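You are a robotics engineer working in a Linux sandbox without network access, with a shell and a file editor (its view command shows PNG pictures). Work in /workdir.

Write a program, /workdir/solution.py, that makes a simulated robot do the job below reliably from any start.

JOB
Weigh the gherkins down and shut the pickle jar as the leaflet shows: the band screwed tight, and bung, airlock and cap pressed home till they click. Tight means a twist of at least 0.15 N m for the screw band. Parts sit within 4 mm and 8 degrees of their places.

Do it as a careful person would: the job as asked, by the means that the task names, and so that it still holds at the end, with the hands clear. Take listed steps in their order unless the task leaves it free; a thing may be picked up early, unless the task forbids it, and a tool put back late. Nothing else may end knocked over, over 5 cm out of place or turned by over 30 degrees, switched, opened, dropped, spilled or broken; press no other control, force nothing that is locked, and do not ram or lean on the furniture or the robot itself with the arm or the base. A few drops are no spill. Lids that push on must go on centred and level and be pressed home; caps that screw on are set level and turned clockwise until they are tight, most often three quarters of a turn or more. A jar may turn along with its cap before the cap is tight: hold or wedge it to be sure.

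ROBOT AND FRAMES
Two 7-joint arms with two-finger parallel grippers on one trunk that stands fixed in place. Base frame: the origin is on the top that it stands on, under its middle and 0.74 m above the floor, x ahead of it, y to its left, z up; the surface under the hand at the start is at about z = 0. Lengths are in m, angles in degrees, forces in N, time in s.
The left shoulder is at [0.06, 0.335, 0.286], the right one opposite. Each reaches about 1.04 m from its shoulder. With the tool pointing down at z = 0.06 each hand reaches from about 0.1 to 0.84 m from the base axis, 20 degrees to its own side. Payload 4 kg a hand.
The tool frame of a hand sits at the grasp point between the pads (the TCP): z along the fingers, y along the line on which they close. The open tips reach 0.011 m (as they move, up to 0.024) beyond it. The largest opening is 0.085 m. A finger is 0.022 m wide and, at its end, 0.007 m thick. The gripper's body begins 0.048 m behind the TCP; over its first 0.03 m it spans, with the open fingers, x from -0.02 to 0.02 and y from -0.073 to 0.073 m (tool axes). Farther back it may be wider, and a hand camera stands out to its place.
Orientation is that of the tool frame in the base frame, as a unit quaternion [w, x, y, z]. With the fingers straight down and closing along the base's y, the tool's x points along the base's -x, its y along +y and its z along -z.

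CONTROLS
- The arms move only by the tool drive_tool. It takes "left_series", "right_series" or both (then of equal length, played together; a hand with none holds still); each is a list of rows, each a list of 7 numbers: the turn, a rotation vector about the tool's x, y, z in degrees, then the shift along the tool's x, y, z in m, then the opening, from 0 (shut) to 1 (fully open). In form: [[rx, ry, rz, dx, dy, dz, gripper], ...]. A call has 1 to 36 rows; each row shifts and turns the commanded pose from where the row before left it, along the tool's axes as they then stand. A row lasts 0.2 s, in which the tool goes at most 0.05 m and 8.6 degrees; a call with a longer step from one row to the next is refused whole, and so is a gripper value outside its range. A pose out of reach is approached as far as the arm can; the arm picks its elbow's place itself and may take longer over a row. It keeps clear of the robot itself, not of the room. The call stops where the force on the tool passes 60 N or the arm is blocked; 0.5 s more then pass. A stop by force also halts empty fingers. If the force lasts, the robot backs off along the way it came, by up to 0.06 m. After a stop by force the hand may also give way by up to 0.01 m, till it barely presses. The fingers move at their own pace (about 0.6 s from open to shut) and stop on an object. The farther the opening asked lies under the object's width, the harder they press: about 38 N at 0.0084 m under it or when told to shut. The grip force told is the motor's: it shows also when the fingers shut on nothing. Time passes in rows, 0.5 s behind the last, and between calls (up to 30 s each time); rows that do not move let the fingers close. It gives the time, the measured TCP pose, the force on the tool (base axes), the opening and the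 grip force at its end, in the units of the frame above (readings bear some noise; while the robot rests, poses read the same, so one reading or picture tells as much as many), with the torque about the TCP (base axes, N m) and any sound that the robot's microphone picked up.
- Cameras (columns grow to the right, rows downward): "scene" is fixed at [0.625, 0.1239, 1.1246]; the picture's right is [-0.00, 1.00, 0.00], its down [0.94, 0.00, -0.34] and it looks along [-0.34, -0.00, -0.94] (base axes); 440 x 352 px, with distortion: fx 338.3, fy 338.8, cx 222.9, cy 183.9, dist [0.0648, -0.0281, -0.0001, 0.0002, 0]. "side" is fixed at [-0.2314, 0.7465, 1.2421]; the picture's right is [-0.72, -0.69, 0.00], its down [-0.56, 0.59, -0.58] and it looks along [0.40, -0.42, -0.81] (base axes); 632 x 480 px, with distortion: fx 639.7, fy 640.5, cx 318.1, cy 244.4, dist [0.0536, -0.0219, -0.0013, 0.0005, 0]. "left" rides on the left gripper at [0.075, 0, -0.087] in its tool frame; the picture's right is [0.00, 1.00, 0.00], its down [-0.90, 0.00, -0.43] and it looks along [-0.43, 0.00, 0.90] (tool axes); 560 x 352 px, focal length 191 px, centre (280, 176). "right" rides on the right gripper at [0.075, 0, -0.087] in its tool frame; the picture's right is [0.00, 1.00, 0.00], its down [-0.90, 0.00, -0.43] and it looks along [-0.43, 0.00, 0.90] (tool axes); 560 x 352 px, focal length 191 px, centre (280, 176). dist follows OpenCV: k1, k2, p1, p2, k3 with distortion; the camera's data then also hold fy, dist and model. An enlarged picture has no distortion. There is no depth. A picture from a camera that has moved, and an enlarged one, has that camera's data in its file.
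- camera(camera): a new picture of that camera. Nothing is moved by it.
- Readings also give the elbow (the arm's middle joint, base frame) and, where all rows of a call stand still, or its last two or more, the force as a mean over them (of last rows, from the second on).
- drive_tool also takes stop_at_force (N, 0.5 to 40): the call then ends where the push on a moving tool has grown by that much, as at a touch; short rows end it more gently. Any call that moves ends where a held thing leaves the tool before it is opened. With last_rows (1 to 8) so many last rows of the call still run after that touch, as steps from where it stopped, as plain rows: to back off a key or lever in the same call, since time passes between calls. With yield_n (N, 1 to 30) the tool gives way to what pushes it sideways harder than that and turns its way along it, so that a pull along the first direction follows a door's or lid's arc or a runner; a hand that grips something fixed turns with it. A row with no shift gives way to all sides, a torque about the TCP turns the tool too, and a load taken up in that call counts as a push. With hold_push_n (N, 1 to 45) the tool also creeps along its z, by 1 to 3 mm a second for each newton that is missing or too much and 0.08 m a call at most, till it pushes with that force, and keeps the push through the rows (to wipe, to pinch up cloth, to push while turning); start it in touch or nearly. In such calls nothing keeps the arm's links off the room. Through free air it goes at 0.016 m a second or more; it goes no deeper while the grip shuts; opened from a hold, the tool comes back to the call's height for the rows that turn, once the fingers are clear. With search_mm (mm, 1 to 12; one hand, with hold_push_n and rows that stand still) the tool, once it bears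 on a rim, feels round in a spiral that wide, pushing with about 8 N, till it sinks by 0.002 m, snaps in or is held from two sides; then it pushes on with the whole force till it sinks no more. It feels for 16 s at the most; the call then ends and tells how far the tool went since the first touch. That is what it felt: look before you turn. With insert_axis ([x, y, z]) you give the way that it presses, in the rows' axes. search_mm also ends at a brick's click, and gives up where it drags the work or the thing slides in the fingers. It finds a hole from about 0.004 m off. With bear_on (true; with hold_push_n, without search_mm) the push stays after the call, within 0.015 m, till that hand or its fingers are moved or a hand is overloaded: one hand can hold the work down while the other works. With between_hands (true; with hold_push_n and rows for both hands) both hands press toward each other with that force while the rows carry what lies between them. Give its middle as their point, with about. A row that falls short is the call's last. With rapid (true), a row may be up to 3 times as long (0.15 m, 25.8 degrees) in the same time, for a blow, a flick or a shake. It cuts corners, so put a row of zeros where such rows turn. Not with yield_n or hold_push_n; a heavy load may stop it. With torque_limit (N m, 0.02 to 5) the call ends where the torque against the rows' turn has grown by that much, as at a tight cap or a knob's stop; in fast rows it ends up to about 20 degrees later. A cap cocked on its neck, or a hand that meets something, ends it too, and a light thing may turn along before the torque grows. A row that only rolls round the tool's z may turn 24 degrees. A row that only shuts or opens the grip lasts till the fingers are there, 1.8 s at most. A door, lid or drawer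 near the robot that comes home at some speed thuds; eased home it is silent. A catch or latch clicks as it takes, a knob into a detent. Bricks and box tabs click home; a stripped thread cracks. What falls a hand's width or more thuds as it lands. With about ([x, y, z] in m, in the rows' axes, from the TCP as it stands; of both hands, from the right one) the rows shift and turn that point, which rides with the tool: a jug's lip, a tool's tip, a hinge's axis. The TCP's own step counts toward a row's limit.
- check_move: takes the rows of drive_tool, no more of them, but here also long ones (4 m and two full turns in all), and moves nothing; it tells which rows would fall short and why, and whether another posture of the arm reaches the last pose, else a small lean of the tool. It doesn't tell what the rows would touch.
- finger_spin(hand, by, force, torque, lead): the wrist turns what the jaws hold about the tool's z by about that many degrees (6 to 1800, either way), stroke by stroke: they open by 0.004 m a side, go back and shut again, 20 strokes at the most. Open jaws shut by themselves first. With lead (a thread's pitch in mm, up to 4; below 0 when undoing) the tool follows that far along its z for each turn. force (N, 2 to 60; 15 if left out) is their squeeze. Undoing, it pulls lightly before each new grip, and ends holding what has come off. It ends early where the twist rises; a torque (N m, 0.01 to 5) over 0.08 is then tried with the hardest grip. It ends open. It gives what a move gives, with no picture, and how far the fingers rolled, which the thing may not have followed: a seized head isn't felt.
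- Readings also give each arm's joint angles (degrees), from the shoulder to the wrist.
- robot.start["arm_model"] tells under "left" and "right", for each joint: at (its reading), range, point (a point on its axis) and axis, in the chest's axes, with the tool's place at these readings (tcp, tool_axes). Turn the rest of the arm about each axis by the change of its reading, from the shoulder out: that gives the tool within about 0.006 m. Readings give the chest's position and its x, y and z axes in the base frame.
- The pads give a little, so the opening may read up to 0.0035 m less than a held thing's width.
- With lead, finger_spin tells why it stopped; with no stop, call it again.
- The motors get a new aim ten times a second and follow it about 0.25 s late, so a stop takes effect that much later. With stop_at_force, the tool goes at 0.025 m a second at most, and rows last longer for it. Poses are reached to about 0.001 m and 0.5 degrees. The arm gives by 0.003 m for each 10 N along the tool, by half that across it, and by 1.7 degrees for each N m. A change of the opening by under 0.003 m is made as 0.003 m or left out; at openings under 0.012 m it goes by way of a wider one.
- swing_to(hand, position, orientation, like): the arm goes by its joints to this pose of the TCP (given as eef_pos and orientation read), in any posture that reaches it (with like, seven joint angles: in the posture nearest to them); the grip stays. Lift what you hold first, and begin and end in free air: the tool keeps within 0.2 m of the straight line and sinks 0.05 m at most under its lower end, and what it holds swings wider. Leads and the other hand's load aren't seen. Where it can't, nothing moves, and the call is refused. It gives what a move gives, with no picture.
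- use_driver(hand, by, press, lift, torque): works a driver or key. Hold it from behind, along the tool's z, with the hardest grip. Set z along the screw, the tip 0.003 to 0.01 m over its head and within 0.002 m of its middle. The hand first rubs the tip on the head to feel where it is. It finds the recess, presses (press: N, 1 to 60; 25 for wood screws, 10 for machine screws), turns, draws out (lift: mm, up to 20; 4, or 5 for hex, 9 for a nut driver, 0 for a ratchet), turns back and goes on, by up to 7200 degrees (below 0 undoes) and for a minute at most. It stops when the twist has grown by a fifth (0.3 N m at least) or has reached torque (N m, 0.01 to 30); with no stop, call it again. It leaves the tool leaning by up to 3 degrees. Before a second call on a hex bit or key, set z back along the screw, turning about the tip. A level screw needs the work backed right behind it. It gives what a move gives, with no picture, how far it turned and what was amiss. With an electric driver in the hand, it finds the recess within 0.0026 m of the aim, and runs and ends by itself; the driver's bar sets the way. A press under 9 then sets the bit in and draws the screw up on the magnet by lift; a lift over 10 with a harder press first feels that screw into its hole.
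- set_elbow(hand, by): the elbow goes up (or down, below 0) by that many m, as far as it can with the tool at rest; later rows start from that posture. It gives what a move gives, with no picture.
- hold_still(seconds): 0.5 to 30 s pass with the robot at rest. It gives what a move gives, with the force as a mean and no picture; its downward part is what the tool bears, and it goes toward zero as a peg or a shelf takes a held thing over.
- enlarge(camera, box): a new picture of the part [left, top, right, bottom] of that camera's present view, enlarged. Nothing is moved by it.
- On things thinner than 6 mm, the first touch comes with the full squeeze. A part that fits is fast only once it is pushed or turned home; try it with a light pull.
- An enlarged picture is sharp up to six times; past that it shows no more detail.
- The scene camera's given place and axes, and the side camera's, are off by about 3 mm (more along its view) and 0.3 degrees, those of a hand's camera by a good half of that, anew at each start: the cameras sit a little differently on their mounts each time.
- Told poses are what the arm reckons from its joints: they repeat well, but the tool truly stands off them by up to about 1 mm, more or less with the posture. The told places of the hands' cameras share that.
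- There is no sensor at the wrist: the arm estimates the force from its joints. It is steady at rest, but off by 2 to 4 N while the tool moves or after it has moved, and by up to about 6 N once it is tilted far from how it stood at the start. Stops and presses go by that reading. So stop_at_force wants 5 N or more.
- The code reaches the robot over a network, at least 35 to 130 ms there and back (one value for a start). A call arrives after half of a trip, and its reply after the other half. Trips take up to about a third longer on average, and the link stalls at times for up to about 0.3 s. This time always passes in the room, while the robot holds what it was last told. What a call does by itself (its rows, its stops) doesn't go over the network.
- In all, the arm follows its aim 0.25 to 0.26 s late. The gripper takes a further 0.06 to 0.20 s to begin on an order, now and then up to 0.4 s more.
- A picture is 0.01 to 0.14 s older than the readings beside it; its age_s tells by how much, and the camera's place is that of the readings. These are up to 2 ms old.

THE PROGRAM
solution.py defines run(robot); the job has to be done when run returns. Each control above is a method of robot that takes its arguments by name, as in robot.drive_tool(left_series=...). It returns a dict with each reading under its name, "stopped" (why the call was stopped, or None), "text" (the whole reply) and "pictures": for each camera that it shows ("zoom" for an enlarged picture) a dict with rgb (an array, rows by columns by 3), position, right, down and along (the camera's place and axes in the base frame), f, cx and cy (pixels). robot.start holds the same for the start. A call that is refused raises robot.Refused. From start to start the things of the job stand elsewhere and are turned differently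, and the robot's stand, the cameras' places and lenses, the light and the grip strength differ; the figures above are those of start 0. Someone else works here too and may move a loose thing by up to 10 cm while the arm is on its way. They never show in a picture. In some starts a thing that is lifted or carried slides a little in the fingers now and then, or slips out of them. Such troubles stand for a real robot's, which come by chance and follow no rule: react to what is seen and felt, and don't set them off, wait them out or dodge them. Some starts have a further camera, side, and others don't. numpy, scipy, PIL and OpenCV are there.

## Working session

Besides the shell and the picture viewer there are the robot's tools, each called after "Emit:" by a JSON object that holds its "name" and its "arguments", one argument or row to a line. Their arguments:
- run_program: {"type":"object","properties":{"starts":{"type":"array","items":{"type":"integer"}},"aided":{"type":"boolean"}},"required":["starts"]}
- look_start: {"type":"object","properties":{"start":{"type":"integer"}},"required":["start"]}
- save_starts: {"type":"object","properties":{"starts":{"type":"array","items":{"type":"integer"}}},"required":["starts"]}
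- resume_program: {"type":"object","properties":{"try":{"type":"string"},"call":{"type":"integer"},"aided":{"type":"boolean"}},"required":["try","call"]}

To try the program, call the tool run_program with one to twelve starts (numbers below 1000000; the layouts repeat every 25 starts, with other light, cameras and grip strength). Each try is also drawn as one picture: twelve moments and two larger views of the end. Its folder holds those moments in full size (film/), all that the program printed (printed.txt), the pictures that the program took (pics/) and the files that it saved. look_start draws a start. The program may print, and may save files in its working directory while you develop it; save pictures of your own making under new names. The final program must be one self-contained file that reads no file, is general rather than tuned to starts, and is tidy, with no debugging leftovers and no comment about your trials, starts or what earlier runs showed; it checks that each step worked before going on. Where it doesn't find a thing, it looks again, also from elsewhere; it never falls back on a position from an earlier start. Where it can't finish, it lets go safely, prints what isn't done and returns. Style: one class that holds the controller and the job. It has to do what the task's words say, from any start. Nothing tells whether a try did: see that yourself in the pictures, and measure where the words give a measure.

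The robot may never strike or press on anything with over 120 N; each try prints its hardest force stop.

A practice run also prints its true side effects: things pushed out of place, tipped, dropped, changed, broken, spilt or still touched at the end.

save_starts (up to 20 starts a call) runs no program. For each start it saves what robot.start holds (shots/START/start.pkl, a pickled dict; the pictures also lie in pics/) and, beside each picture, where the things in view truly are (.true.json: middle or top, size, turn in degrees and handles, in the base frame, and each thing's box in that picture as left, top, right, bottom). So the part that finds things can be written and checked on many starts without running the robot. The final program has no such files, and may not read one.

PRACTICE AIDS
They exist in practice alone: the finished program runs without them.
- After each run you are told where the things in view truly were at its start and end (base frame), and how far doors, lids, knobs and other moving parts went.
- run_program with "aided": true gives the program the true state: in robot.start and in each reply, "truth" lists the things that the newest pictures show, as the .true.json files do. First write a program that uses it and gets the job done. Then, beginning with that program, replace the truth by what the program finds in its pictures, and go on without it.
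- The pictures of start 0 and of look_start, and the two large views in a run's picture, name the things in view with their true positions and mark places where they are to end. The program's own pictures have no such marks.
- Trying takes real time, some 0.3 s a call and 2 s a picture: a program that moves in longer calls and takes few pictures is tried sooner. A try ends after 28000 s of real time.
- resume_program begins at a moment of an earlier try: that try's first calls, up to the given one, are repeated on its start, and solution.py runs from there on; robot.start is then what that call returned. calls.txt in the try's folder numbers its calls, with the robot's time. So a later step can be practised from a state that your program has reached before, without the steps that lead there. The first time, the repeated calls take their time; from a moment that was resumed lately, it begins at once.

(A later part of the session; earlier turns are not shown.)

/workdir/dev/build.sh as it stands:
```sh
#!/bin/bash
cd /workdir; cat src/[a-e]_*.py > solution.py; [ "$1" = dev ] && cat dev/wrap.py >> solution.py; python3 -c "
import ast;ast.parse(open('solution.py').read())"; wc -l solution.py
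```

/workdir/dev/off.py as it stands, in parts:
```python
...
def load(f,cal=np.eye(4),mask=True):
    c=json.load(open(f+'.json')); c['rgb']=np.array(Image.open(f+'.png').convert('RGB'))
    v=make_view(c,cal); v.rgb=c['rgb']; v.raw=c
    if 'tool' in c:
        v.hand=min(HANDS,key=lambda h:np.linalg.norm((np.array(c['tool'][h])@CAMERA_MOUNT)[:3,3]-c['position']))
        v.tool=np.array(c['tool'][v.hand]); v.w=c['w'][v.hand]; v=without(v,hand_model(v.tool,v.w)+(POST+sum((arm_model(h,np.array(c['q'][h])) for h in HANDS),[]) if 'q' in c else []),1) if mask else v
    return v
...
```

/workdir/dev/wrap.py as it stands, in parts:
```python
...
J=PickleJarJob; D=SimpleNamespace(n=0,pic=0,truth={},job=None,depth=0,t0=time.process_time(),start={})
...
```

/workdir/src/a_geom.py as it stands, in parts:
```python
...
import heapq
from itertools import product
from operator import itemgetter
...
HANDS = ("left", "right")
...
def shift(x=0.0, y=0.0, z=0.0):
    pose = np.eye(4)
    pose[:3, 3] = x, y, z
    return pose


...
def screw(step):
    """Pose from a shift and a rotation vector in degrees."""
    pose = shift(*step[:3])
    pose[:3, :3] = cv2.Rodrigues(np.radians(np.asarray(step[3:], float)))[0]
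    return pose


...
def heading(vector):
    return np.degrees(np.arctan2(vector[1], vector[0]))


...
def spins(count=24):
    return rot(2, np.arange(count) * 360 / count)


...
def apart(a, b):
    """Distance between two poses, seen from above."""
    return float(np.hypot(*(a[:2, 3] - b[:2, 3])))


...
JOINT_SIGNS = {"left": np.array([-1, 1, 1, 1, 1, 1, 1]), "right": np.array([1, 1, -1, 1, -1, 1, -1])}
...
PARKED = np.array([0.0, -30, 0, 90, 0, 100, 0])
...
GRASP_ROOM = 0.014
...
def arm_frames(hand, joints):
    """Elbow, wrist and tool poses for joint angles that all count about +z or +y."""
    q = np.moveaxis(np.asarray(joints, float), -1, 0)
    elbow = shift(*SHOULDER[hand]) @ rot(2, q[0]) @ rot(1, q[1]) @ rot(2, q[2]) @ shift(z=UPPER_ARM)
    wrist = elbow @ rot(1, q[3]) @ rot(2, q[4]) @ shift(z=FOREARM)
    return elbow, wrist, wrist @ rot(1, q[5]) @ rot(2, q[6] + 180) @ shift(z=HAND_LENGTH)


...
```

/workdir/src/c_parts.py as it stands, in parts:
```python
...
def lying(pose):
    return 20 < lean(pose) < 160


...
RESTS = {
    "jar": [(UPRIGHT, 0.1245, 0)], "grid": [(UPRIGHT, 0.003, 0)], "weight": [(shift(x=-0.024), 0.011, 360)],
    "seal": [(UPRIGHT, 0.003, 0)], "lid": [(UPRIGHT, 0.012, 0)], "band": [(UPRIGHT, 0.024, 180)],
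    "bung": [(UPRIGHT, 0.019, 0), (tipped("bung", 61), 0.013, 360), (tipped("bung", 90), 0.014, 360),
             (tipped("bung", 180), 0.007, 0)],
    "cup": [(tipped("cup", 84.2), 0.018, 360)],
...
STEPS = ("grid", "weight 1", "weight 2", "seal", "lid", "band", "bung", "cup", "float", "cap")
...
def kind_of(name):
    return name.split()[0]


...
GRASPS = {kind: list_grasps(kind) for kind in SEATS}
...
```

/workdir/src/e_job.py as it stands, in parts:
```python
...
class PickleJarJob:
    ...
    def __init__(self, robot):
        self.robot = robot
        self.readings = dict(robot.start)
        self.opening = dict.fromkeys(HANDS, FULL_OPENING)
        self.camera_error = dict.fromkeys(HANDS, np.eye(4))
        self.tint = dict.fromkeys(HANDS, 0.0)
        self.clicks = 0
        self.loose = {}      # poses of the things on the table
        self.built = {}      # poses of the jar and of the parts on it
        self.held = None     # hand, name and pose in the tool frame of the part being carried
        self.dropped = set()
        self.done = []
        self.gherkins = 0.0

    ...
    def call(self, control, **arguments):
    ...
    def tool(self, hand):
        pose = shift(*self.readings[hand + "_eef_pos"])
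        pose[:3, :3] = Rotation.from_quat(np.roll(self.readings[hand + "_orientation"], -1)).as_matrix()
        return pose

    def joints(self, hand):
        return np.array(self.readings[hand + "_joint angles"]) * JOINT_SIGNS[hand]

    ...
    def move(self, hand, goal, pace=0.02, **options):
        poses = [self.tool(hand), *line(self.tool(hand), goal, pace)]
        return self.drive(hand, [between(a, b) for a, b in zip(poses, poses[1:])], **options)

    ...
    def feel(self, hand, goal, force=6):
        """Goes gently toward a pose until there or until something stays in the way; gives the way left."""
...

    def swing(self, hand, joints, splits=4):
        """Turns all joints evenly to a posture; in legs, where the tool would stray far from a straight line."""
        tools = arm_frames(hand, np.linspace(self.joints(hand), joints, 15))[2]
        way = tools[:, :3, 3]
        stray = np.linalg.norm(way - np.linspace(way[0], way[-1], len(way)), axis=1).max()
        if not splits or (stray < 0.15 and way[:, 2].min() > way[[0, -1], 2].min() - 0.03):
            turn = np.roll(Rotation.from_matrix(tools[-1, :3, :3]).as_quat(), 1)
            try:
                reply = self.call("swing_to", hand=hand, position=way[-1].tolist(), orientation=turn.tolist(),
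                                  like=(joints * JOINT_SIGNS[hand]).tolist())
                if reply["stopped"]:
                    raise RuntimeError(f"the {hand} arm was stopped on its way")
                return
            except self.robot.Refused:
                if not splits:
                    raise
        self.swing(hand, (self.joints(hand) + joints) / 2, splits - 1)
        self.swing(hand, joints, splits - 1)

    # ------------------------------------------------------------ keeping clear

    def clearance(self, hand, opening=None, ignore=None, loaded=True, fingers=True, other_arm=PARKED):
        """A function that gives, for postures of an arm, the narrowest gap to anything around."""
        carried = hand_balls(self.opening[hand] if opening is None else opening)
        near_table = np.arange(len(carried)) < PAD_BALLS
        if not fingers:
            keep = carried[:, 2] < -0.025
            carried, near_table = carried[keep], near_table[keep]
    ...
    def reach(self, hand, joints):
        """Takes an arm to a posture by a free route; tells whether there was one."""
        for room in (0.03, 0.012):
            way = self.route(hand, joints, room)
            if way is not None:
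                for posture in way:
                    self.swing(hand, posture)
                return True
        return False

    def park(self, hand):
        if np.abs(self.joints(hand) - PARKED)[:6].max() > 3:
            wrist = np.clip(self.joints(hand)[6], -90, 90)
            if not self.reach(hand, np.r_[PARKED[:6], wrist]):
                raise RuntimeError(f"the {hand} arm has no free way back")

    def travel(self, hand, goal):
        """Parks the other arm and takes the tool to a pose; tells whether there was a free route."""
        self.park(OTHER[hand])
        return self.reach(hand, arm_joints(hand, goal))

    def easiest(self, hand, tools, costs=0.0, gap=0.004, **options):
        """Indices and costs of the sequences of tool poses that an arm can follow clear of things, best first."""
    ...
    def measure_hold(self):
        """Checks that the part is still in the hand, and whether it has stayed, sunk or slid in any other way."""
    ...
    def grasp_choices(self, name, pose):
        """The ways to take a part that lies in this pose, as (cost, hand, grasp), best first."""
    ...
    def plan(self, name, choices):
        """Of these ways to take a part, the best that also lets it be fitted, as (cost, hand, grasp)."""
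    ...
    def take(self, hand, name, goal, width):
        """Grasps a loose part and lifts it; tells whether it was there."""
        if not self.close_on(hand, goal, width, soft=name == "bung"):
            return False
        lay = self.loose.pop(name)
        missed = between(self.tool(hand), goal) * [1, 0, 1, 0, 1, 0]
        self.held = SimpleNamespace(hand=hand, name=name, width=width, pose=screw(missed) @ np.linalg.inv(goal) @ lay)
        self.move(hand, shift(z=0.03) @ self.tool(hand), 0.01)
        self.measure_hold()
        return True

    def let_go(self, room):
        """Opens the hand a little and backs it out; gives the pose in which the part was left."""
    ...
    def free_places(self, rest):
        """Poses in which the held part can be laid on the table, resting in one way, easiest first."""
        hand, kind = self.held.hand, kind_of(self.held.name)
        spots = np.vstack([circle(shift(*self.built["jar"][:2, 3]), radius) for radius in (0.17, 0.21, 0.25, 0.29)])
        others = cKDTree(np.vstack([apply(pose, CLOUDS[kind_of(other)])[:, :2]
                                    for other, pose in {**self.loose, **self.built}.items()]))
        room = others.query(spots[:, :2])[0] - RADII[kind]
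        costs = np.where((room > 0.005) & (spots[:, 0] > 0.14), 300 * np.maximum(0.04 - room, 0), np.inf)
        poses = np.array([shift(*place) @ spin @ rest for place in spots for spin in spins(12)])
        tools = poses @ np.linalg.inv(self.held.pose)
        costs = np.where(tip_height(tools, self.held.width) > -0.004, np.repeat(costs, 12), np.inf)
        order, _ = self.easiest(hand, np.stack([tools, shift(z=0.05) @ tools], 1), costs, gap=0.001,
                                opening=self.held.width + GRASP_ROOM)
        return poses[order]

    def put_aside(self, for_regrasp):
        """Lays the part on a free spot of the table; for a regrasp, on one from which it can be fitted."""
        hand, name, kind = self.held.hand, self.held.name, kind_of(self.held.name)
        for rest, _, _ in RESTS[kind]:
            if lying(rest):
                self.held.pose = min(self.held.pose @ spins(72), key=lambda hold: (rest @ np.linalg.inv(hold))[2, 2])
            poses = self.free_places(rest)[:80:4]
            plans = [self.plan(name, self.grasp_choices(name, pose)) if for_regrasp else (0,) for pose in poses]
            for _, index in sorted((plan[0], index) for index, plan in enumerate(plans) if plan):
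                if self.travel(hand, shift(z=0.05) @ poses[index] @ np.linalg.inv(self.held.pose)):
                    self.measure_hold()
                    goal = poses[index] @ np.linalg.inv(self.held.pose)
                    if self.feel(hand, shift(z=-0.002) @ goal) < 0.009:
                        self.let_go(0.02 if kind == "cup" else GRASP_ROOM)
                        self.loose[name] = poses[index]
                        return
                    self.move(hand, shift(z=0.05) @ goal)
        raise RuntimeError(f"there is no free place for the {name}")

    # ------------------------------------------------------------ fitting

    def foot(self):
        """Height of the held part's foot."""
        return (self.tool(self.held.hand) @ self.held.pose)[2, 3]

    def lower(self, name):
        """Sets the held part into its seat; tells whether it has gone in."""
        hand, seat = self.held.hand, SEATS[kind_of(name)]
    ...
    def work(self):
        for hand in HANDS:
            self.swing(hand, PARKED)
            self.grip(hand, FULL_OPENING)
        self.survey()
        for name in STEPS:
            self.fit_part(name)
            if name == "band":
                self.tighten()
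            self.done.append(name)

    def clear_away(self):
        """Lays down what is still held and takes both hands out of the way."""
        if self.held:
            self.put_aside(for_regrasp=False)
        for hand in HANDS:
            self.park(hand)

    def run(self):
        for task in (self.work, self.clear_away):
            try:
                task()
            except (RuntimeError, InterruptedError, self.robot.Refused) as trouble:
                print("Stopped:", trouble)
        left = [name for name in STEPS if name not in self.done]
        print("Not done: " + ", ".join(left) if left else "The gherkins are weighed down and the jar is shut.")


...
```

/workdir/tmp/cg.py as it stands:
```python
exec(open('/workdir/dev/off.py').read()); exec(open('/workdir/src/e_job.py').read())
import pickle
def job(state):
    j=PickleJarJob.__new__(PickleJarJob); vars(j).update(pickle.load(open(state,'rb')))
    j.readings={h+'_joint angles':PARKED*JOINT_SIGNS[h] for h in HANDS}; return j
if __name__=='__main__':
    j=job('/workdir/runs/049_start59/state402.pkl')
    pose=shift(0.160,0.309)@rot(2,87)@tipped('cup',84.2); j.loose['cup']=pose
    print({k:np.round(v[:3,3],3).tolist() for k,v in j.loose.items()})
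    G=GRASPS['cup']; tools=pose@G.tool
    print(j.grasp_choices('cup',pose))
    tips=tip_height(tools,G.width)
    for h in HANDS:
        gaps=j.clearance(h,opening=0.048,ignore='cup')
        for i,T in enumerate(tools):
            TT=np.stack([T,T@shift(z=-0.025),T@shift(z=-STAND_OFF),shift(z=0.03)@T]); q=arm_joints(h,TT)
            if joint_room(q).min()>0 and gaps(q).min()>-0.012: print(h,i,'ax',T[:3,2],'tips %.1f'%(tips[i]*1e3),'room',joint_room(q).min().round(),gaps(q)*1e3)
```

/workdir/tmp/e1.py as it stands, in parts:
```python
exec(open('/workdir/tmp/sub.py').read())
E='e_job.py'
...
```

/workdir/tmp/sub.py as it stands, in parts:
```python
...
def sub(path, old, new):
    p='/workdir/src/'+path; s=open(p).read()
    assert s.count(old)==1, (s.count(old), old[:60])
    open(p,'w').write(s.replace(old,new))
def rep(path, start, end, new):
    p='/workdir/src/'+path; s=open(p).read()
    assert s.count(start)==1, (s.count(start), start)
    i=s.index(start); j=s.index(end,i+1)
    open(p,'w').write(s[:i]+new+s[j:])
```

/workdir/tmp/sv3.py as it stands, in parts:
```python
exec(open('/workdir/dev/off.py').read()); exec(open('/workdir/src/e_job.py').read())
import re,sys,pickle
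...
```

Emit:
{"name": "resume_program", "arguments": {
  "try": "049_start59",
  "call": 402,
  "aided": true
}}

```text
start 59: the program ran to its end; ended at 606 s after 0 calls; force stops 0; side effects: none; picture: runs/052_start59/film.png
truly, at the start (base frame, m): pressing grid middle [0.296, -0.185, 0.018], turned -120.0 degrees; marble weight middle [0.144, 0.087, 0.016], turned -8.0 degrees; marble weight middle [0.289, 0.206, 0.016], turned 110.0 degrees; rubber seal middle [0.729, -0.158, 0.002], turned 126.0 degrees; jar lid middle [0.661, 0.166, 0.013], turned 2.0 degrees; airlock float middle [0.063, 0.107, 0.022], turned 85.0 degrees; screw band middle [0.841, 0.243, 0.023], turned -72.0 degrees; rubber bung middle [0.426, 0.195, 0.011], turned -65.0 degrees; airlock cup middle [0.16, 0.309, 0.018], turned -93.0 degrees; airlock cap middle [0.081, -0.08, 0.012], turned -116.0 degrees; leaflet middle [0.494, 0.381, 0.133], turned 3.0 degrees; pickle jar middle [0.5, 0.04, 0.088], turned 0.0 degrees; airlock holder middle [0.33, 0.13, 0.01], turned 0.0 degrees; seal holder middle [0.67, -0.015, 0.006], turned 45.0 degrees
truly, at the end (base frame, m): pressing grid middle [0.502, 0.043, 0.144], turned -107.0 degrees; marble weight middle [0.53, 0.042, 0.146], turned -2.0 degrees; marble weight middle [0.476, 0.044, 0.146], turned 178.0 degrees; rubber seal middle [0.501, 0.041, 0.174], turned -161.0 degrees; jar lid middle [0.5, 0.042, 0.18], turned -15.0 degrees; airlock float middle [0.063, 0.107, 0.022], turned 85.0 degrees; screw band middle [0.501, 0.042, 0.181], turned -131.0 degrees; rubber bung middle [0.5, 0.042, 0.191], turned -112.0 degrees; airlock cup middle [0.16, 0.309, 0.018], turned -93.0 degrees; airlock cap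 middle [0.081, -0.08, 0.012], turned -116.0 degrees; pickle jar middle [0.501, 0.042, 0.088], turned -1.0 degrees; seal holder middle [0.67, -0.015, 0.006], turned 45.0 degrees; airlock holder middle [0.33, 0.13, 0.01], turned 0.0 degrees; leaflet middle [0.494, 0.381, 0.133], turned 3.0 degrees
b.built: job.fit_part(name)
                              ~~~~~~~~~~~~^^^^^^
  File "solution.py", line 1725, in g
    if name in('fit_part','tighten','recover'): pickle.dump({k:v for k,v in vars(s).items() if k not in('robot','readings','work')},open(f'state{D.n}.pkl','wb'))
                                                ~~~~~~~~~~~^^^^^^^^^^^^^^^^^^^^^^^^^^^^^^^^^^^^^^^^^^^^^^^^^^^^^^^^^^^^^^^^^^^^^^^^^^^^^^^^^^^^^^^^^^^^^^^^^^^^^^
AttributeError: Can't get local object 'restore.<locals>.gc'
```

```bash
cd /workdir; cat > tmp/ex2.py <<'E'
_restore=restore; FIRST=[]
def restore(robot):
    j=_restore(robot); j.tint=dict.fromkeys(HANDS,np.array([-0.11,0.07,0])); FIRST.append(j.loose['cup']); return j
_gc=J.grasp_choices
def gc(s,name,pose):
    c=_gc(s,name,pose)
    if name=='cup' and apart(pose,FIRST[0])<0.02: c=[x for x in c if GRASPS['cup'].width[x[2]]<0.01]
    return c
J.grasp_choices=gc
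E
dev/exp.sh runs/049_start59/state402.pkl tmp/ex2.py; cat tmp/sv3.out | grep -v "leaflet [0-9.]* e[0-9]$" 
```

```text
042_start11 r1 leaflet 0.45 e1 miss jar 0.15(w)
042_start12 r1 leaflet 0.49 e2 miss jar 0.16
042_start13 r1 leaflet 0.65 e1 miss weight 2 0.23
042_start13 r2 leaflet 0.64 e16
042_start14 r1 leaflet 0.52 e1 miss jar 0.12(w) miss cup 0.19(w)
042_start15 r1 leaflet 0.65 e3 miss jar 0.14(w) miss bung 0.13(w) miss float 0.11(w)
042_start4 r1 leaflet 0.59 e4 miss band 0.02(w)
042_start8 r1 leaflet 0.50 e1 miss jar 0.12(w) miss weight 2 0.27
042_start9 r1 leaflet 0.38 e3 miss band 0.23
043_start26 r1 leaflet 0.52 e1 miss jar 0.14(w)
043_start27 r1 leaflet 0.56 e1 miss jar 0.14(w) miss cap 0.29 miss weight 2 0.24(w)
043_start28 r1 leaflet 0.47 e0 miss band 0.13
043_start29 r1 leaflet 0.61 e2 miss band 0.03(w) miss bung 0.23 miss weight 2 0.31
043_start31 r1 leaflet 0.58 e1 miss band 0.09(w)
043_start32 r1 leaflet 0.45 e563 miss jar 0.14
043_start36 r1 leaflet 0.58 e3 miss jar 0.17(w)
043_start37 r1 leaflet 0.50 e1 miss jar 0.17
043_start38 r1 leaflet 0.56 e3 miss weight 2 0.21
043_start38 r2 leaflet 0.57 e16
043_start40 r1 leaflet 0.56 e2 miss jar 0.14(w) miss bung 0.15(w) WRONG float 0.17
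044_start25 r1 leaflet 0.59 e3 miss jar 0.14(w) miss cup 0.19
044_start25 r2 leaflet 0.65 e16
044_start33 r1 leaflet 0.49 e3 miss jar 0.14(w) miss weight 2 0.32
044_start34 r1 leaflet 0.44 e3 miss band 0.26
044_start39 r1 leaflet 0.64 e2 miss jar 0.14
044_start39 r2 leaflet 0.64 e17
044_start42 r1 leaflet 0.39 e253 miss jar 0.15
044_start43 r1 leaflet 0.47 e2 miss jar 0.13(w)
044_start52 r1 leaflet 0.57 e1 miss jar 0.17(w) miss weight 2 0.31(w)
044_start54 r1 leaflet 0.45 e4 miss band 0.02(w) miss weight 2 0.32 WRONG cup 0.32
leaflet   true [0.38 0.39 0.43 0.44 0.45 0.45 0.45] false [0 0 0 0]
jar       true [0. 0. 0. 0. 0. 0. 0.] false [0.2  0.21 0.23 0.24]
band      true [0.   0.   0.   0.   0.13 0.23 0.26] false [0.05 0.05 0.06 0.09]
seal      true [0.46 0.54 0.56 0.57 0.57 0.57 0.58] false [0.07 0.07 0.07 0.07]
cap       true [0.29 0.39 0.44 0.45 0.56 0.58 0.59] false [0.2  0.2  0.21 0.25]
rack      true [0.51 0.51 0.52 0.52 0.54 0.55 0.58] false [0.2  0.2  0.21 0.22]
cross     true [0.35 0.35 0.36 0.36 0.36 0.36 0.37] false [0.13 0.14 0.15 0.16]
lid       true [0.62 0.63 0.63 0.64 0.64 0.67 0.72] false [0.22 0.23 0.23 0.25]
grid      true [0.53 0.55 0.57 0.58 0.59 0.59 0.64] false [0.15 0.15 0.17 0.17]
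bung      true [0.   0.07 0.23 0.37 0.39 0.48 0.49] false [0.24 0.26 0.26 0.3 ]
float     true [0.   0.   0.31 0.32 0.33 0.34 0.35] false [0.16 0.17 0.17 0.32]
weight 1  true [0.38 0.43 0.46 0.47 0.5  0.5  0.51] false [0.21 0.24 0.24 0.31]
weight 2  true [0.   0.   0.21 0.23 0.27 0.31 0.32] false [0.21 0.24 0.24 0.31]
cup       true [0.   0.19 0.22 0.24 0.24 0.25 0.25] false [0.23 0.25 0.29 0.32]
```

Emit:
{"name": "resume_program", "arguments": {
  "try": "049_start59",
  "call": 402,
  "aided": true
}}

```text
start 59: the program ran to its end; ended at 624 s after 13 calls; force stops 0; side effects: pj airlock is still touched; picture: runs/053_start59/film.png
truly, at the start (base frame, m): pressing grid middle [0.296, -0.185, 0.018], turned -120.0 degrees; marble weight middle [0.144, 0.087, 0.016], turned -8.0 degrees; marble weight middle [0.289, 0.206, 0.016], turned 110.0 degrees; rubber seal middle [0.729, -0.158, 0.002], turned 126.0 degrees; jar lid middle [0.661, 0.166, 0.013], turned 2.0 degrees; airlock float middle [0.063, 0.107, 0.022], turned 85.0 degrees; screw band middle [0.841, 0.243, 0.023], turned -72.0 degrees; rubber bung middle [0.426, 0.195, 0.011], turned -65.0 degrees; airlock cup middle [0.16, 0.309, 0.018], turned -93.0 degrees; airlock cap middle [0.081, -0.08, 0.012], turned -116.0 degrees; leaflet middle [0.494, 0.381, 0.133], turned 3.0 degrees; pickle jar middle [0.5, 0.04, 0.088], turned 0.0 degrees; airlock holder middle [0.33, 0.13, 0.01], turned 0.0 degrees; seal holder middle [0.67, -0.015, 0.006], turned 45.0 degrees
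truly, at the end (base frame, m): pressing grid middle [0.502, 0.043, 0.144], turned -107.0 degrees; marble weight middle [0.53, 0.042, 0.146], turned -2.0 degrees; jar lid middle [0.5, 0.042, 0.18], turned -15.0 degrees; airlock float middle [0.063, 0.107, 0.022], turned 85.0 degrees; screw band middle [0.501, 0.042, 0.181], turned -131.0 degrees; rubber bung middle [0.5, 0.042, 0.191], turned -112.0 degrees; airlock cup middle [0.161, 0.309, 0.048], turned -85.0 degrees; airlock cap middle [0.081, -0.08, 0.012], turned -116.0 degrees; airlock holder middle [0.33, 0.13, 0.01], turned 0.0 degrees; leaflet middle [0.494, 0.381, 0.133], turned 3.0 degrees; pickle jar middle [0.501, 0.042, 0.088], turned -1.0 degrees
Stopped: there is no free place for the cup
Stopped: there is no free place for the cup
Not done: cup, float, cap
```

```bash
cd /workdir; cut -c1-180 runs/053_start59/log.txt | grep -v "= plan" | head -40; grep -c "= plan" runs/053_start59/log.txt; python - <<'E'
exec(open('/workdir/tmp/cg.py').read().split('if __name__')[0])
j=job('/workdir/runs/049_start59/state402.pkl')
f=sorted(glob.glob('runs/053_start59/v*.json'),key=os.path.getmtime)[-1]; c=json.load(open(f))
j.loose.pop('cup'); j.held=SimpleNamespace(hand=c['camera'],name='cup',width=0.008,pose=np.array(c['held'][1]))
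print(j.held.pose)
j.readings[c['camera']+'_joint angles']=np.array(c['q'][c['camera']])*JOINT_SIGNS[c['camera']]
rest=RESTS['cup'][0][0]
j.held.pose=min(j.held.pose @ spins(72), key=lambda hold: (rest @ np.linalg.inv(hold))[2, 2])
print(rest@np.linalg.inv(j.held.pose))
P=j.free_places(rest); print(len(P))
for p in P[:80:4]: ch=j.grasp_choices('cup',p); print(p[:2,3],round(heading(p[:,0])),len(ch),j.plan('cup',ch))
E
```

```text
   0  { fit_part cup
   0   { pick cup
   1       . drive l (500.8,41.2,247.6 y-15 t179.7) F [-1.  -0.3 -1.4] w85.3/0  Mz-0.16
   2       . swing l (450.5,47.5,297.7 y-15 t179.6) F [-0.9  0.6 -1.1] w85.3/0  [-35  24  -1  77   1  78 -22]
   3       . swing l (158.0,208.4,77.0 y-90 t129.0) F [-3.6  0.5  1.5] w85.3/0  [-74  46  -1 121  14  64   3]
   5        f v5 [4.0, 4.0, 0.5, 0.3, 0.3, 7.0] su 0.83 [ 2.8 -1.9 -0.8 -0.1  0.  -8.2]
   5    = measure left cup -> True (156.5,277.8,14.4 y82 t84.3)T(160,309,18 f-5 y-93 t84)
   6       . drive l (158.4,208.1,76.9 y-90 t129.1) F [-3.6  0.6  1.5] w22.0/0  Mz-0.46
   7       . swing l (146.0,207.0,75.6 y-99 t129.1) F [-2.6  1.8  0.9] w22.0/0  [-81  46  -1 123  15  62   3]
   8        . drive l (151.1,242.0,47.7 y-98 t129.2) F [-3.3  2.   0.9] w22.0/0  Mz-0.35
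   9         . drive l (155.7,265.3,28.4 y-98 t129.5) F [-4.6  1.4  2. ] w22.0/0  Mz-0.48
   9     = feel left -> 0.001179 
  10        . drive l (155.3,265.4,28.4 y-98 t129.4) F [-4.7  1.1  1.6] w9.3/34  Mz-0.57
  10    = close_on left -> True 
  11       . drive l (154.8,265.4,58.1 y-99 t129.5) F [-2.4  1.8  1.4] w9.3/34  Mz-0.32
  13        f v13 [1.0, 0.4, 0.4, 0.4, 0.6, 0.7] su 0.55 [-0.5 -0.  -0.1  0.  -0.2  0. ]
  13        f v13 [0.4, 0.4, 4.0, 0.4, 1.0, 0.7] su 0.55 [ 0.  -0.  -0.6  0.  -0.1 -0. ]
  13        f v13 [5.0, 0.4, 5.0, 0.6, 8.0, 1.0] su 0.62 [ 0.2 -0.4 -2.3 -0.   0.9 -0.3]
  13    = measure_hold -> None cup(156.6,275.6,45.4 y83 t85.2)T(161,309,48 f24 y-85 t84)
  13   = pick cup -> False 
  13   { put_aside
  13  { put_aside
  13  END ['grid', 'weight 1', 'weight 2', 'seal', 'lid', 'band', 'bung'] t 624.3 cpu 1.224572401
2
[[ 0.7  -0.   -0.71  0.  ]
 [-0.    1.    0.    0.  ]
 [ 0.71  0.    0.7   0.02]
 [ 0.    0.    0.    1.  ]]
[[-0.63 -0.    0.77 -0.04]
 [ 0.    1.    0.   -0.  ]
 [-0.77 -0.   -0.63  0.03]
 [ 0.    0.    0.    1.  ]]
121
[0.2  0.01] 60 76 (np.float64(19.405607247726856), 'right', np.int64(19))
[ 0.27 -0.03] 30 75 (np.float64(14.08162347850941), 'right', np.int64(44))
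[0.74 0.16] 60 34 None
[ 0.29 -0.08] 30 61 (np.float64(14.87145864094742), 'right', np.int64(50))
[0.28 0.01] 60 82 (np.float64(19.391578856720294), 'right', np.int64(19))
[ 0.27 -0.08] -120 85 (np.float64(17.716065078484938), 'right', np.int64(54))
[0.25 0.01] 90 105 (np.float64(15.776021905439109), 'right', np.int64(40))
[ 0.39 -0.12] 30 55 (np.float64(18.346334668247287), 'right', np.int64(120))
[ 0.77 -0.01] -60 24 (np.float64(17.873476144565064), 'right', np.int64(120))
[0.27 0.01] 120 121 (np.float64(11.47949721316872), 'right', np.int64(18))
[ 0.3  -0.09] 60 64 (np.float64(16.193283133757305), 'right', np.int64(46))
[ 0.48 -0.14] 30 77 (np.float64(18.074861066052016), 'right', np.int64(31))
[0.33 0.01] 90 106 (np.float64(14.357162055220272), 'right', np.int64(48))
[0.31 0.19] 60 65 (np.float64(32.35493308312816), 'right', np.int64(50))
[ 0.35 -0.18] 0 82 (np.float64(12.986514678618896), 'right', np.int64(38))
[ 0.68 -0.16] 0 84 (np.float64(21.158474069406537), 'right', np.int64(54))
[ 0.27 -0.15] -30 99 (np.float64(10.747108068007364), 'right', np.int64(20))
[ 0.41 -0.2 ] 0 85 (np.float64(14.628819870593958), 'right', np.int64(50))
[ 0.54 -0.2 ] 0 94 (np.float64(17.294101027769177), 'right', np.int64(50))
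[ 0.58 -0.16] 30 87 (np.float64(20.156268034631292), 'right', np.int64(46))
```

```bash
cd /workdir; python - <<'E'
exec(open('/workdir/tmp/sub.py').read())
sub('e_job.py','''        order, _ = self.easiest(hand, np.stack([tools, shift(z=0.05) @ tools], 1), costs, gap=0.001,
                                opening=self.held.width + GRASP_ROOM)''','''        order, _ = self.easiest(hand, np.stack([shift(z=up) @ tools for up in (0.005, 0.05)], 1), costs, gap=0.001,
                                opening=self.held.width + GRASP_ROOM)''')
rep('e_job.py','    def put_aside(self, for_regrasp):','    # ------------------------------------------------------------ fitting','''    def set_down(self, pose):
        """Lays the held part down in a pose; tells whether it got there."""
        hand, name = self.held.hand, self.held.name
        if not self.travel(hand, shift(z=0.05) @ pose @ np.linalg.inv(self.held.pose)):
            return False
        self.measure_hold()
        goal = pose @ np.linalg.inv(self.held.pose)
        if self.feel(hand, shift(z=-0.002) @ goal) > 0.009:
            self.move(hand, shift(z=0.05) @ goal)
            return False
        self.let_go(0.02 if name == "cup" else GRASP_ROOM)
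        self.loose[name] = pose
        return True

    def put_aside(self, for_regrasp):
        """Lays the part on a free spot, for a regrasp on one that it can be fitted from; else back where it was."""
        name = self.held.name
        for rest, _, _ in RESTS[kind_of(name)]:
            if lying(rest):
                self.held.pose = min(self.held.pose @ spins(72), key=lambda hold: (rest @ np.linalg.inv(hold))[2, 2])
            poses = self.free_places(rest)[:80:4]
            plans = [self.plan(name, self.grasp_choices(name, pose)) if for_regrasp else (0,) for pose in poses]
            if any(self.set_down(poses[index]) for _, index in sorted(
                    (plan[0], index) for index, plan in enumerate(plans) if plan)):
                return
        if not self.set_down(self.held.taken @ self.held.pose):
            raise RuntimeError(f"there is no free place for the {name}")

''')
sub('e_job.py','''        self.held = SimpleNamespace(hand=hand, name=name, width=width, pose=screw(missed) @ np.linalg.inv(goal) @ lay)
''','''        self.held = SimpleNamespace(hand=hand, name=name, width=width, taken=self.tool(hand),
                                    pose=screw(missed) @ np.linalg.inv(goal) @ lay)
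''')
sub('e_job.py','''        self.held = None     # hand, name and pose in the tool frame of the part being carried''','''        self.held = None     # the part being carried, with its pose in the tool frame''')
rep('e_job.py','    def clear_away(self):','        left = [name for name in STEPS','''    def unload(self):
        """Lays down what is still held; failing that, lowers it till it touches and lets go there."""
        if not self.held:
            return
        try:
            self.put_aside(for_regrasp=False)
        except (RuntimeError, self.robot.Refused):
            self.feel(self.held.hand, shift(z=-max(self.foot(), 0) - 0.02) @ self.tool(self.held.hand))
            self.let_go(GRASP_ROOM)

    def run(self):
        for task in (self.work, self.unload, *(partial(self.park, hand) for hand in HANDS)):
            try:
                task()
            except (RuntimeError, InterruptedError, self.robot.Refused) as trouble:
                print("Stopped:", trouble)
''')
sub('a_geom.py','from itertools import product','from functools import partial\nfrom itertools import product')
E
dev/exp.sh runs/049_start59/state402.pkl tmp/ex2.py; awk 'length>120' src/*.py; grep -A40 "^044_start54" tmp/sv3.out | head -3
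```

```text
044_start54 r1 leaflet 0.45 e4 miss band 0.02(w) miss weight 2 0.32 WRONG cup 0.32
044_start54 r2 leaflet 0.52 e3
044_start60 r1 leaflet 0.55 e2
```

Emit:
{"name": "resume_program", "arguments": {
  "try": "049_start59",
  "call": 402,
  "aided": true
}}

```text
start 59: the program ran to its end; ended at 675 s after 38 calls; force stops 0; side effects: none; picture: runs/054_start59/film.png
truly, at the start (base frame, m): pressing grid middle [0.296, -0.185, 0.018], turned -120.0 degrees; marble weight middle [0.144, 0.087, 0.016], turned -8.0 degrees; marble weight middle [0.289, 0.206, 0.016], turned 110.0 degrees; rubber seal middle [0.729, -0.158, 0.002], turned 126.0 degrees; jar lid middle [0.661, 0.166, 0.013], turned 2.0 degrees; airlock float middle [0.063, 0.107, 0.022], turned 85.0 degrees; screw band middle [0.841, 0.243, 0.023], turned -72.0 degrees; rubber bung middle [0.426, 0.195, 0.011], turned -65.0 degrees; airlock cup middle [0.16, 0.309, 0.018], turned -93.0 degrees; airlock cap middle [0.081, -0.08, 0.012], turned -116.0 degrees; leaflet middle [0.494, 0.381, 0.133], turned 3.0 degrees; pickle jar middle [0.5, 0.04, 0.088], turned 0.0 degrees; airlock holder middle [0.33, 0.13, 0.01], turned 0.0 degrees; seal holder middle [0.67, -0.015, 0.006], turned 45.0 degrees
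truly, at the end (base frame, m): pressing grid middle [0.502, 0.043, 0.144], turned -107.0 degrees; marble weight middle [0.53, 0.042, 0.146], turned -2.0 degrees; jar lid middle [0.5, 0.042, 0.18], turned -15.0 degrees; airlock float middle [0.063, 0.107, 0.022], turned 85.0 degrees; screw band middle [0.501, 0.042, 0.181], turned -131.0 degrees; rubber bung middle [0.5, 0.042, 0.191], turned -112.0 degrees; airlock cup middle [0.165, 0.312, 0.018], turned -31.0 degrees; airlock cap middle [0.081, -0.08, 0.012], turned -116.0 degrees
Stopped: it found no way there; nothing moved
Not done: cup, float, cap
```

```bash
cd /workdir; cut -c1-200 runs/054_start59/log.txt | grep -v "= plan" | sed -n 16,80p
```

```text
  13        f v13 [1.0, 0.4, 0.4, 0.4, 0.6, 0.7] su 0.53 [-0.4 -0.2 -0.1 -0.  -0.1 -0.1]
  13        f v13 [0.4, 0.4, 4.0, 0.4, 1.0, 0.7] su 0.54 [ 0.  -0.2 -0.4  0.  -0.  -0.1]
  13        f v13 [5.0, 0.4, 5.0, 0.6, 8.0, 1.0] su 0.54 [-0.1 -0.2 -0.8 -0.   0.2 -0.1]
  13    = measure_hold -> None cup(156.4,278.6,44.7 y81 t83.9)T(160,309,49 f24 y-79 t84)
  13   = pick cup -> False 
  13   { put_aside
  14       . swing l (139.7,163.5,147.6 y-99 t129.3) F [-4.1  2.   0.2] w9.3/34  [-82  38  -2 114  12  79   6]
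  15       . swing l (249.8,18.7,78.3 y-30 t129.5) F [ 1.  -1.1  2.1] w9.3/34  [-47  60  -1  75 -13  94 -12]
  17        f v17 [1.0, 0.4, 0.4, 0.4, 0.6, 0.7] su 0.44 [-0.3 -0.1 -0.1 -0.   0.1 -0.1]
  17        f v17 [0.4, 0.4, 4.0, 0.4, 1.0, 0.7] su 0.43 [-0.  -0.3 -0.7  0.   0.6 -0.1]
  17        f v17 [5.0, 0.4, 5.0, 0.6, 8.0, 1.0] su 0.56 [-5.2 -0.1  1.3 -0.   9.7 -0.1]
  17    = measure_hold -> None cup(235.2,27.6,67.9 y-32 t93.9)T(212,41,69 f45 y-7 t84)
  18        . drive l (254.4,16.1,29.5 y-30 t121.6) F [0.7 0.  4.3] w9.3/34 STOP Mz0.53
  19        . drive l (254.1,16.1,30.6 y-30 t120.9) F [ 0.3 -0.2  5.6] w9.3/34 STOP Mz0.39
  19    = feel left -> 0.009934 (238.2,25.6,22.8 y149 t85.2)
  20       . drive l (254.7,16.1,72.6 y-30 t119.6) F [-1.1  0.   4.6] w9.3/33  Mz0.32
  21    REFUSED swing_to it found no way there; nothing moved
  22       . swing l (310.1,125.7,65.1 y-72 t117.0) F [-4.4  2.6  1.8] w9.3/34  [-71  60  -1  97  35  82  -6]
  23    REFUSED swing_to it found no way there; nothing moved
  24       . swing l (337.8,74.0,79.5 y-117 t115.0) F [-5.5  5.2 -1.9] w9.3/34  [-84  56  -1 112  59  71  -3]
  25    REFUSED swing_to it found no way there; nothing moved
  26       . swing l (323.8,35.1,79.6 y-148 t116.6) F [-4.5  4.7 -2.6] w9.3/34  [-90  54  -1 120  72  66  -2]
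  27    REFUSED swing_to it found no way there; nothing moved
  28       . swing l (308.8,17.0,76.9 y-164 t118.1) F [-4.5  3.8 -1.9] w9.3/33  [-93  54  -1 124  78  63  -1]
  29    REFUSED swing_to it found no way there; nothing moved
  29  { put_aside
  30      . swing l (334.7,-21.9,126.4 y-164 t118.1) F [-4.2  4.7 -1.8] w9.3/34  [-89  47   0 118  75  65  13]
  31      . swing l (154.6,264.8,78.4 y-99 t129.6) F [-1.9 -0.4  1.3] w9.3/34  [-78  44  -1 133  20  53   0]
  33       f v33 [1.0, 0.4, 0.4, 0.4, 0.6, 0.7] su 0.52 [ 1.  -0.2 -0.   0.   0.   0. ]
  33       f v33 [0.4, 0.4, 4.0, 0.4, 1.0, 0.7] su 0.54 [ 0.1 -0.1  0.8  0.   0.2  0.1]
  33       f v33 [5.0, 0.4, 5.0, 0.6, 8.0, 1.0] su 0.72 [ 2.7 -0.3 -2.2  0.1 -0.9  0.2]
  33   = measure_hold -> None cup(157.3,278.6,67.2 y-101 t92.9)T(161,309,68 f44 y-75 t84)
  34       . drive l (155.2,268.8,28.1 y-99 t130.2) F [-2.  -0.4  5. ] w9.3/34  Mz0.07
  34   = feel left -> 0.0009538 (157.6,282.2,16.8 y-106 t93.5)
  35      . drive l (155.1,268.9,27.0 y-99 t130.5) F [-2.6  1.7  1.1] w9.3/23  Mz-0.08
  36      . drive l (155.1,268.9,27.0 y-99 t130.5) F [-2.6  1.7  1.1] w28.1/0  Mz-0.07
  37      . drive l (149.4,231.3,59.6 y-99 t130.6) F [-2.8  0.6  1.8] w28.1/0  Mz-0.21
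  37  = put_aside -> None 
  38     . swing l (227.7,335.2,516.8 y-0 t160.0) F [-1.   2.9 -0.7] w28.1/0  [ -1 -30   2  90   0 100   1]
  38  END ['grid', 'weight 1', 'weight 2', 'seal', 'lid', 'band', 'bung'] t 675.3 cpu 9.201480882
```

```bash
cd /workdir; python - <<'E'
exec(open('/workdir/tmp/sub.py').read())
rep('e_job.py','''        if not self.travel(hand, shift(z=0.05) @ pose @ np.linalg.inv(self.held.pose)):''','''        self.let_go(0.02 if name''','''        goal = pose @ np.linalg.inv(self.held.pose)
        if not self.travel(hand, shift(z=0.05) @ goal):
            return False
        if self.feel(hand, shift(z=-0.002) @ goal) > 0.009:
            self.move(hand, shift(z=0.05) @ goal)
            self.measure_hold()
            return False
''')
rep('e_job.py','    def swing(self, hand, joints, splits=4):','    # ------------------------------------------------------------ keeping clear','''    def swing(self, hand, joints, splits=3):
        """Turns all joints evenly to a posture, in legs where the tool would stray far; tells whether it got there."""
        tools = arm_frames(hand, np.linspace(self.joints(hand), joints, 15))[2]
        way = tools[:, :3, 3]
        stray = np.linalg.norm(way - np.linspace(way[0], way[-1], len(way)), axis=1).max()
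        if not splits or (stray < 0.15 and way[:, 2].min() > way[[0, -1], 2].min() - 0.03):
            turn = np.roll(Rotation.from_matrix(tools[-1, :3, :3]).as_quat(), 1)
            with suppress(self.robot.Refused):
                if self.call("swing_to", hand=hand, position=way[-1].tolist(), orientation=turn.tolist(),
                             like=(joints * JOINT_SIGNS[hand]).tolist())["stopped"]:
                    raise RuntimeError(f"the {hand} arm was stopped on its way")
                return True
        return splits > 0 and all(self.swing(hand, leg, splits - 1) for leg in ((self.joints(hand) + joints) / 2, joints))

''')
sub('e_job.py','''        return splits > 0 and all(self.swing(hand, leg, splits - 1) for leg in ((self.joints(hand) + joints) / 2, joints))''','''        halfway = (self.joints(hand) + joints) / 2
        return splits > 0 and self.swing(hand, halfway, splits - 1) and self.swing(hand, joints, splits - 1)''')
sub('e_job.py','''            if way is not None:
                for posture in way:
                    self.swing(hand, posture)
                return True
''','''            if way is not None and all(self.swing(hand, posture) for posture in way):
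                return True
''')
sub('e_job.py','''            self.swing(hand, PARKED)
''','''            if not self.swing(hand, PARKED):
                self.park(hand)
''')
sub('a_geom.py','from functools import partial','from contextlib import suppress\nfrom functools import partial')
E
dev/exp.sh runs/049_start59/state402.pkl tmp/ex2.py; awk 'length>120' src/*.py; grep -h -B1 -A2 "REFUSED" runs/04[2349]_start*/log.txt | cut -c1-150 | head -40; for r in runs/049_start*; do sed -n 1,3p $r/log.txt | cut -c1-120; done
```

```text
 558       . swing l (300.6,230.9,262.8 y98 t176.1) F [ 0.8 -0.2  0.6] w33.7/34  [ -28   -2    2  117    4   67 -126]
 559    REFUSED swing_to it found no way there; nothing moved
 560       . swing l (348.4,180.0,255.6 y-30 t136.2) F [1.5 0.1 1.9] w33.2/33  [-60  21  -1 109  36  80 -46]
 561       . swing l (305.7,-61.9,282.4 y-164 t99.8) F [ 5.7  2.8 -0.4] w33.2/33  [-95  44  -1 101  68  94  33]
--
 364       . swing r (273.4,-109.0,267.6 y150 t170.1) F [ 0.2  0.4 -2. ] w23.6/3  [ 55   2   1 113 -11  65 -89]
 365    REFUSED swing_to it found no way there; nothing moved
 366    SLIP swing_to the bung slipped out of the hand ['(227.4,334.5,516.6 y6 t160.0)', '(247.5,-190.7,166.4 y136 t147.5)']
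 366   { recover bung
--
 470       . swing l (577.6,196.2,262.8 y105 t169.2) F [-0.5 -1.6 -0.3] w33.6/45  [ -14   42    1   55   -2   95 -118]
 471    REFUSED swing_to it found no way there; nothing moved
 472       . swing l (484.4,196.6,250.9 y-8 t133.6) F [ 0.5 -5.1 -2.4] w33.6/45  [-42  39   1  80  36  93 -40]
 473       . swing l (465.5,80.7,329.3 y-147 t99.6) F [-3.8 -4.2 -1.3] w33.6/45  [-69  37  -1 104  73  92  38]
--
 231       . swing l (529.2,-144.9,221.1 y-138 t130.2) F [-1.3  0.8 -1.6] w12.8/37  [-25  70  -6  21 -43 103 105]
 232    REFUSED swing_to it found no way there; nothing moved
 233       . swing l (550.8,-126.6,143.6 y-55 t176.7) F [ 1.7 -1.8 -1.4] w12.8/37  [-43  63  -3  32   4  88  11]
 234       . swing l (606.9,-188.2,282.5 y12 t130.6) F [-0.3  1.2 -3.9] w12.8/37  [-62  55   3  42  47  73 -84]
--
  88       . swing l (323.4,416.3,270.7 y-13 t140.2) F [-2.4  1.6 -1. ] w32.0/33  [ 5 26  1 94 12 98 17]
  89    REFUSED swing_to it found no way there; nothing moved
  90       . swing l (501.4,119.4,154.8 y20 t155.8) F [-2.   2.3 -3.7] w32.0/33  [-17  46   2  72 -16  83 -31]
  91       . swing l (486.9,-248.3,91.2 y61 t141.1) F [-1.   1.2 -2.7] w32.0/33  [-37  65  -2  50 -41  66 -81]
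   1     . swing l (227.6,335.2,516.3 y-0 t160.0) F [ 1.4 -2.3 -1.7] w85.3/0  [  0 -30   1  90   0 100   1]
   2     . drive l (227.7,335.2,516.2 y-0 t160.1) F [ 1.3 -2.4 -1.7] w85.3/0  Mz0.04
   3     . swing r (227.7,-335.2,516.8 y-0 t160.1) F [ 1.2  0.8 -0.6] w85.3/0  [  0 -30  -1  90   0 100  -2]
   1     . swing l (228.1,335.0,516.5 y0 t160.2) F [ 0.8  0.  -3.1] w85.3/0  [  0 -30   1  90   0 100   1]
   2     . drive l (228.2,335.0,516.4 y0 t160.2) F [ 0.8  0.2 -3.2] w85.3/0  Mz-0.15
   3     . swing r (227.6,-335.4,516.7 y0 t160.1) F [0.5 0.8 0.1] w85.3/0  [  0 -30  -1  90   0 100  -1]
   1     . swing l (227.2,335.2,516.4 y-0 t159.9) F [ 1.   0.5 -0.6] w85.2/0  [ -1 -30   2  90   0 100   1]
   2     . drive l (227.2,335.2,516.4 y0 t159.9) F [ 1.   0.5 -0.7] w85.2/0  Mz0.12
   3     . swing r (227.3,-334.4,516.8 y0 t160.1) F [2.8 0.3 0.6] w85.2/0  [  0 -30  -1  90   0 100  -1]
   1     . swing l (228.0,335.0,516.7 y-0 t160.0) F [-0.9  0.2 -0.3] w85.3/0  [ -1 -30   1  90   1 100   0]
   2     . drive l (228.2,334.9,516.6 y-0 t160.0) F [-1.   0.1 -0.2] w85.3/0  Mz0.01
   3     . swing r (227.4,-334.8,516.9 y0 t160.0) F [0.2 0.5 0.3] w85.3/0  [ -1 -30  -1  90   0 100  -2]
   1     . swing l (227.7,335.1,516.5 y-0 t159.9) F [-1.6  2.9 -1.6] w85.1/0  [ -1 -30   1  90   1 100   1]
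   2     . drive l (227.6,335.1,516.6 y-0 t159.8) F [-1.5  3.  -1.7] w85.1/0  Mz-0.18
   3     . swing r (227.2,-334.9,516.6 y0 t160.2) F [-0.5  0.3 -0.8] w85.1/0  [  0 -30  -1  90   0 100  -1]
   1     . swing l (227.8,335.4,516.8 y-0 t159.9) F [ 0.8  0.3 -0.5] w85.1/0  [  0 -30   1  90   0 100   1]
   2     . drive l (227.8,335.3,516.7 y-0 t159.9) F [ 0.7  0.3 -0.5] w85.1/0  Mz-0.12
   3     . swing r (227.7,-335.2,516.6 y-0 t160.2) F [-0.4  0.9  0. ] w85.1/0  [  0 -30  -1  90   0 100  -1]
   1     . swing l (227.4,334.5,516.9 y-0 t160.0) F [ 0.9 -0.8  0.2] w85.3/0  [  0 -30   1  90   0 100   1]
   2     . drive l (227.4,334.6,516.9 y-0 t160.0) F [ 0.7 -0.8  0.3] w85.3/0  Mz-0.20
   3     . swing r (227.7,-334.9,516.7 y0 t160.0) F [ 0.  -0.6 -1. ] w85.3/0  [  0 -30  -1  90   0 100  -1]
   1     . swing l (227.7,334.8,516.1 y-0 t160.2) F [-0.1 -0.8 -1. ] w85.1/0  [  0 -30   1  90   0 100   1]
   2     . drive l (227.7,334.8,516.2 y-0 t160.2) F [-0.1 -0.9 -1.1] w85.1/0  Mz0.05
   3     . swing r (227.7,-334.6,516.6 y-0 t160.1) F [ 0.8  0.3 -0.1] w85.1/0  [  0 -30  -1  90   0 100  -1]
   1     . swing l (227.1,334.6,516.5 y0 t160.0) F [ 1.   0.5 -0.5] w85.1/0  [  0 -30   1  90   0 100   1]
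   2     . drive l (227.2,334.6,516.4 y0 t160.0) F [ 0.9  0.5 -0.6] w85.1/0  Mz-0.08
   3     . swing r (227.3,-335.0,516.8 y-0 t160.2) F [-1.2  0.8 -0.8] w85.1/0  [  0 -30  -1  90   0 100  -1]
   1     . swing l (227.5,335.5,516.7 y0 t160.1) F [-0.8  0.5  0.2] w85.1/0  [  0 -30   1  90   0 100   1]
   2     . drive l (227.6,335.5,516.6 y0 t160.1) F [-0.8  0.5  0.2] w85.1/0  Mz0.11
   3     . swing r (227.7,-335.4,516.5 y0 t159.9) F [2.3 0.  0.3] w85.1/0  [  0 -30  -1  90   0 100  -2]
   1     . swing l (227.7,334.9,516.3 y-0 t160.0) F [-2.6  3.  -1. ] w85.3/0  [  0 -30   1  90   0 100   1]
   2     . drive l (227.8,334.9,516.4 y-0 t160.0) F [-2.5  3.2 -0.9] w85.3/0  Mz-0.44
   3     . swing r (227.7,-335.2,516.7 y-0 t160.0) F [ 0.   0.1 -2.6] w85.3/0  [ -1 -30  -1  90   0 100  -1]
   1     . swing l (227.4,334.6,516.6 y0 t160.0) F [ 2.  -0.4 -1. ] w85.3/0  [  1 -30   1  90   0 100   2]
   2     . drive l (227.5,334.6,516.5 y0 t160.0) F [ 2.  -0.4 -0.9] w85.3/0  Mz-0.12
   3     . swing r (227.9,-334.6,516.5 y0 t160.0) F [-0.8  0.1  0.5] w85.3/0  [  0 -30  -1  90   0 100  -1]
```

Emit:
{"name": "resume_program", "arguments": {
  "try": "049_start59",
  "call": 402,
  "aided": true
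}}

```text
start 59: the program ran to its end; ended at 830 s after 136 calls; force stops 0; side effects: none; picture: runs/055_start59/film.png
truly, at the start (base frame, m): pressing grid middle [0.296, -0.185, 0.018], turned -120.0 degrees; marble weight middle [0.144, 0.087, 0.016], turned -8.0 degrees; marble weight middle [0.289, 0.206, 0.016], turned 110.0 degrees; rubber seal middle [0.729, -0.158, 0.002], turned 126.0 degrees; jar lid middle [0.661, 0.166, 0.013], turned 2.0 degrees; airlock float middle [0.063, 0.107, 0.022], turned 85.0 degrees; screw band middle [0.841, 0.243, 0.023], turned -72.0 degrees; rubber bung middle [0.426, 0.195, 0.011], turned -65.0 degrees; airlock cup middle [0.16, 0.309, 0.018], turned -93.0 degrees; airlock cap middle [0.081, -0.08, 0.012], turned -116.0 degrees; leaflet middle [0.494, 0.381, 0.133], turned 3.0 degrees; pickle jar middle [0.5, 0.04, 0.088], turned 0.0 degrees; airlock holder middle [0.33, 0.13, 0.01], turned 0.0 degrees; seal holder middle [0.67, -0.015, 0.006], turned 45.0 degrees
truly, at the end (base frame, m): pressing grid middle [0.502, 0.043, 0.144], turned -107.0 degrees; marble weight middle [0.53, 0.042, 0.146], turned -2.0 degrees; jar lid middle [0.5, 0.042, 0.18], turned -15.0 degrees; airlock float middle [0.501, 0.041, 0.235], turned 38.0 degrees; screw band middle [0.501, 0.042, 0.181], turned -131.0 degrees; rubber bung middle [0.501, 0.042, 0.191], turned -111.0 degrees; airlock cup middle [0.501, 0.042, 0.217], turned -43.0 degrees; airlock cap middle [0.501, 0.042, 0.251], turned -71.0 degrees
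The gherkins are weighed down and the jar is shut.
```

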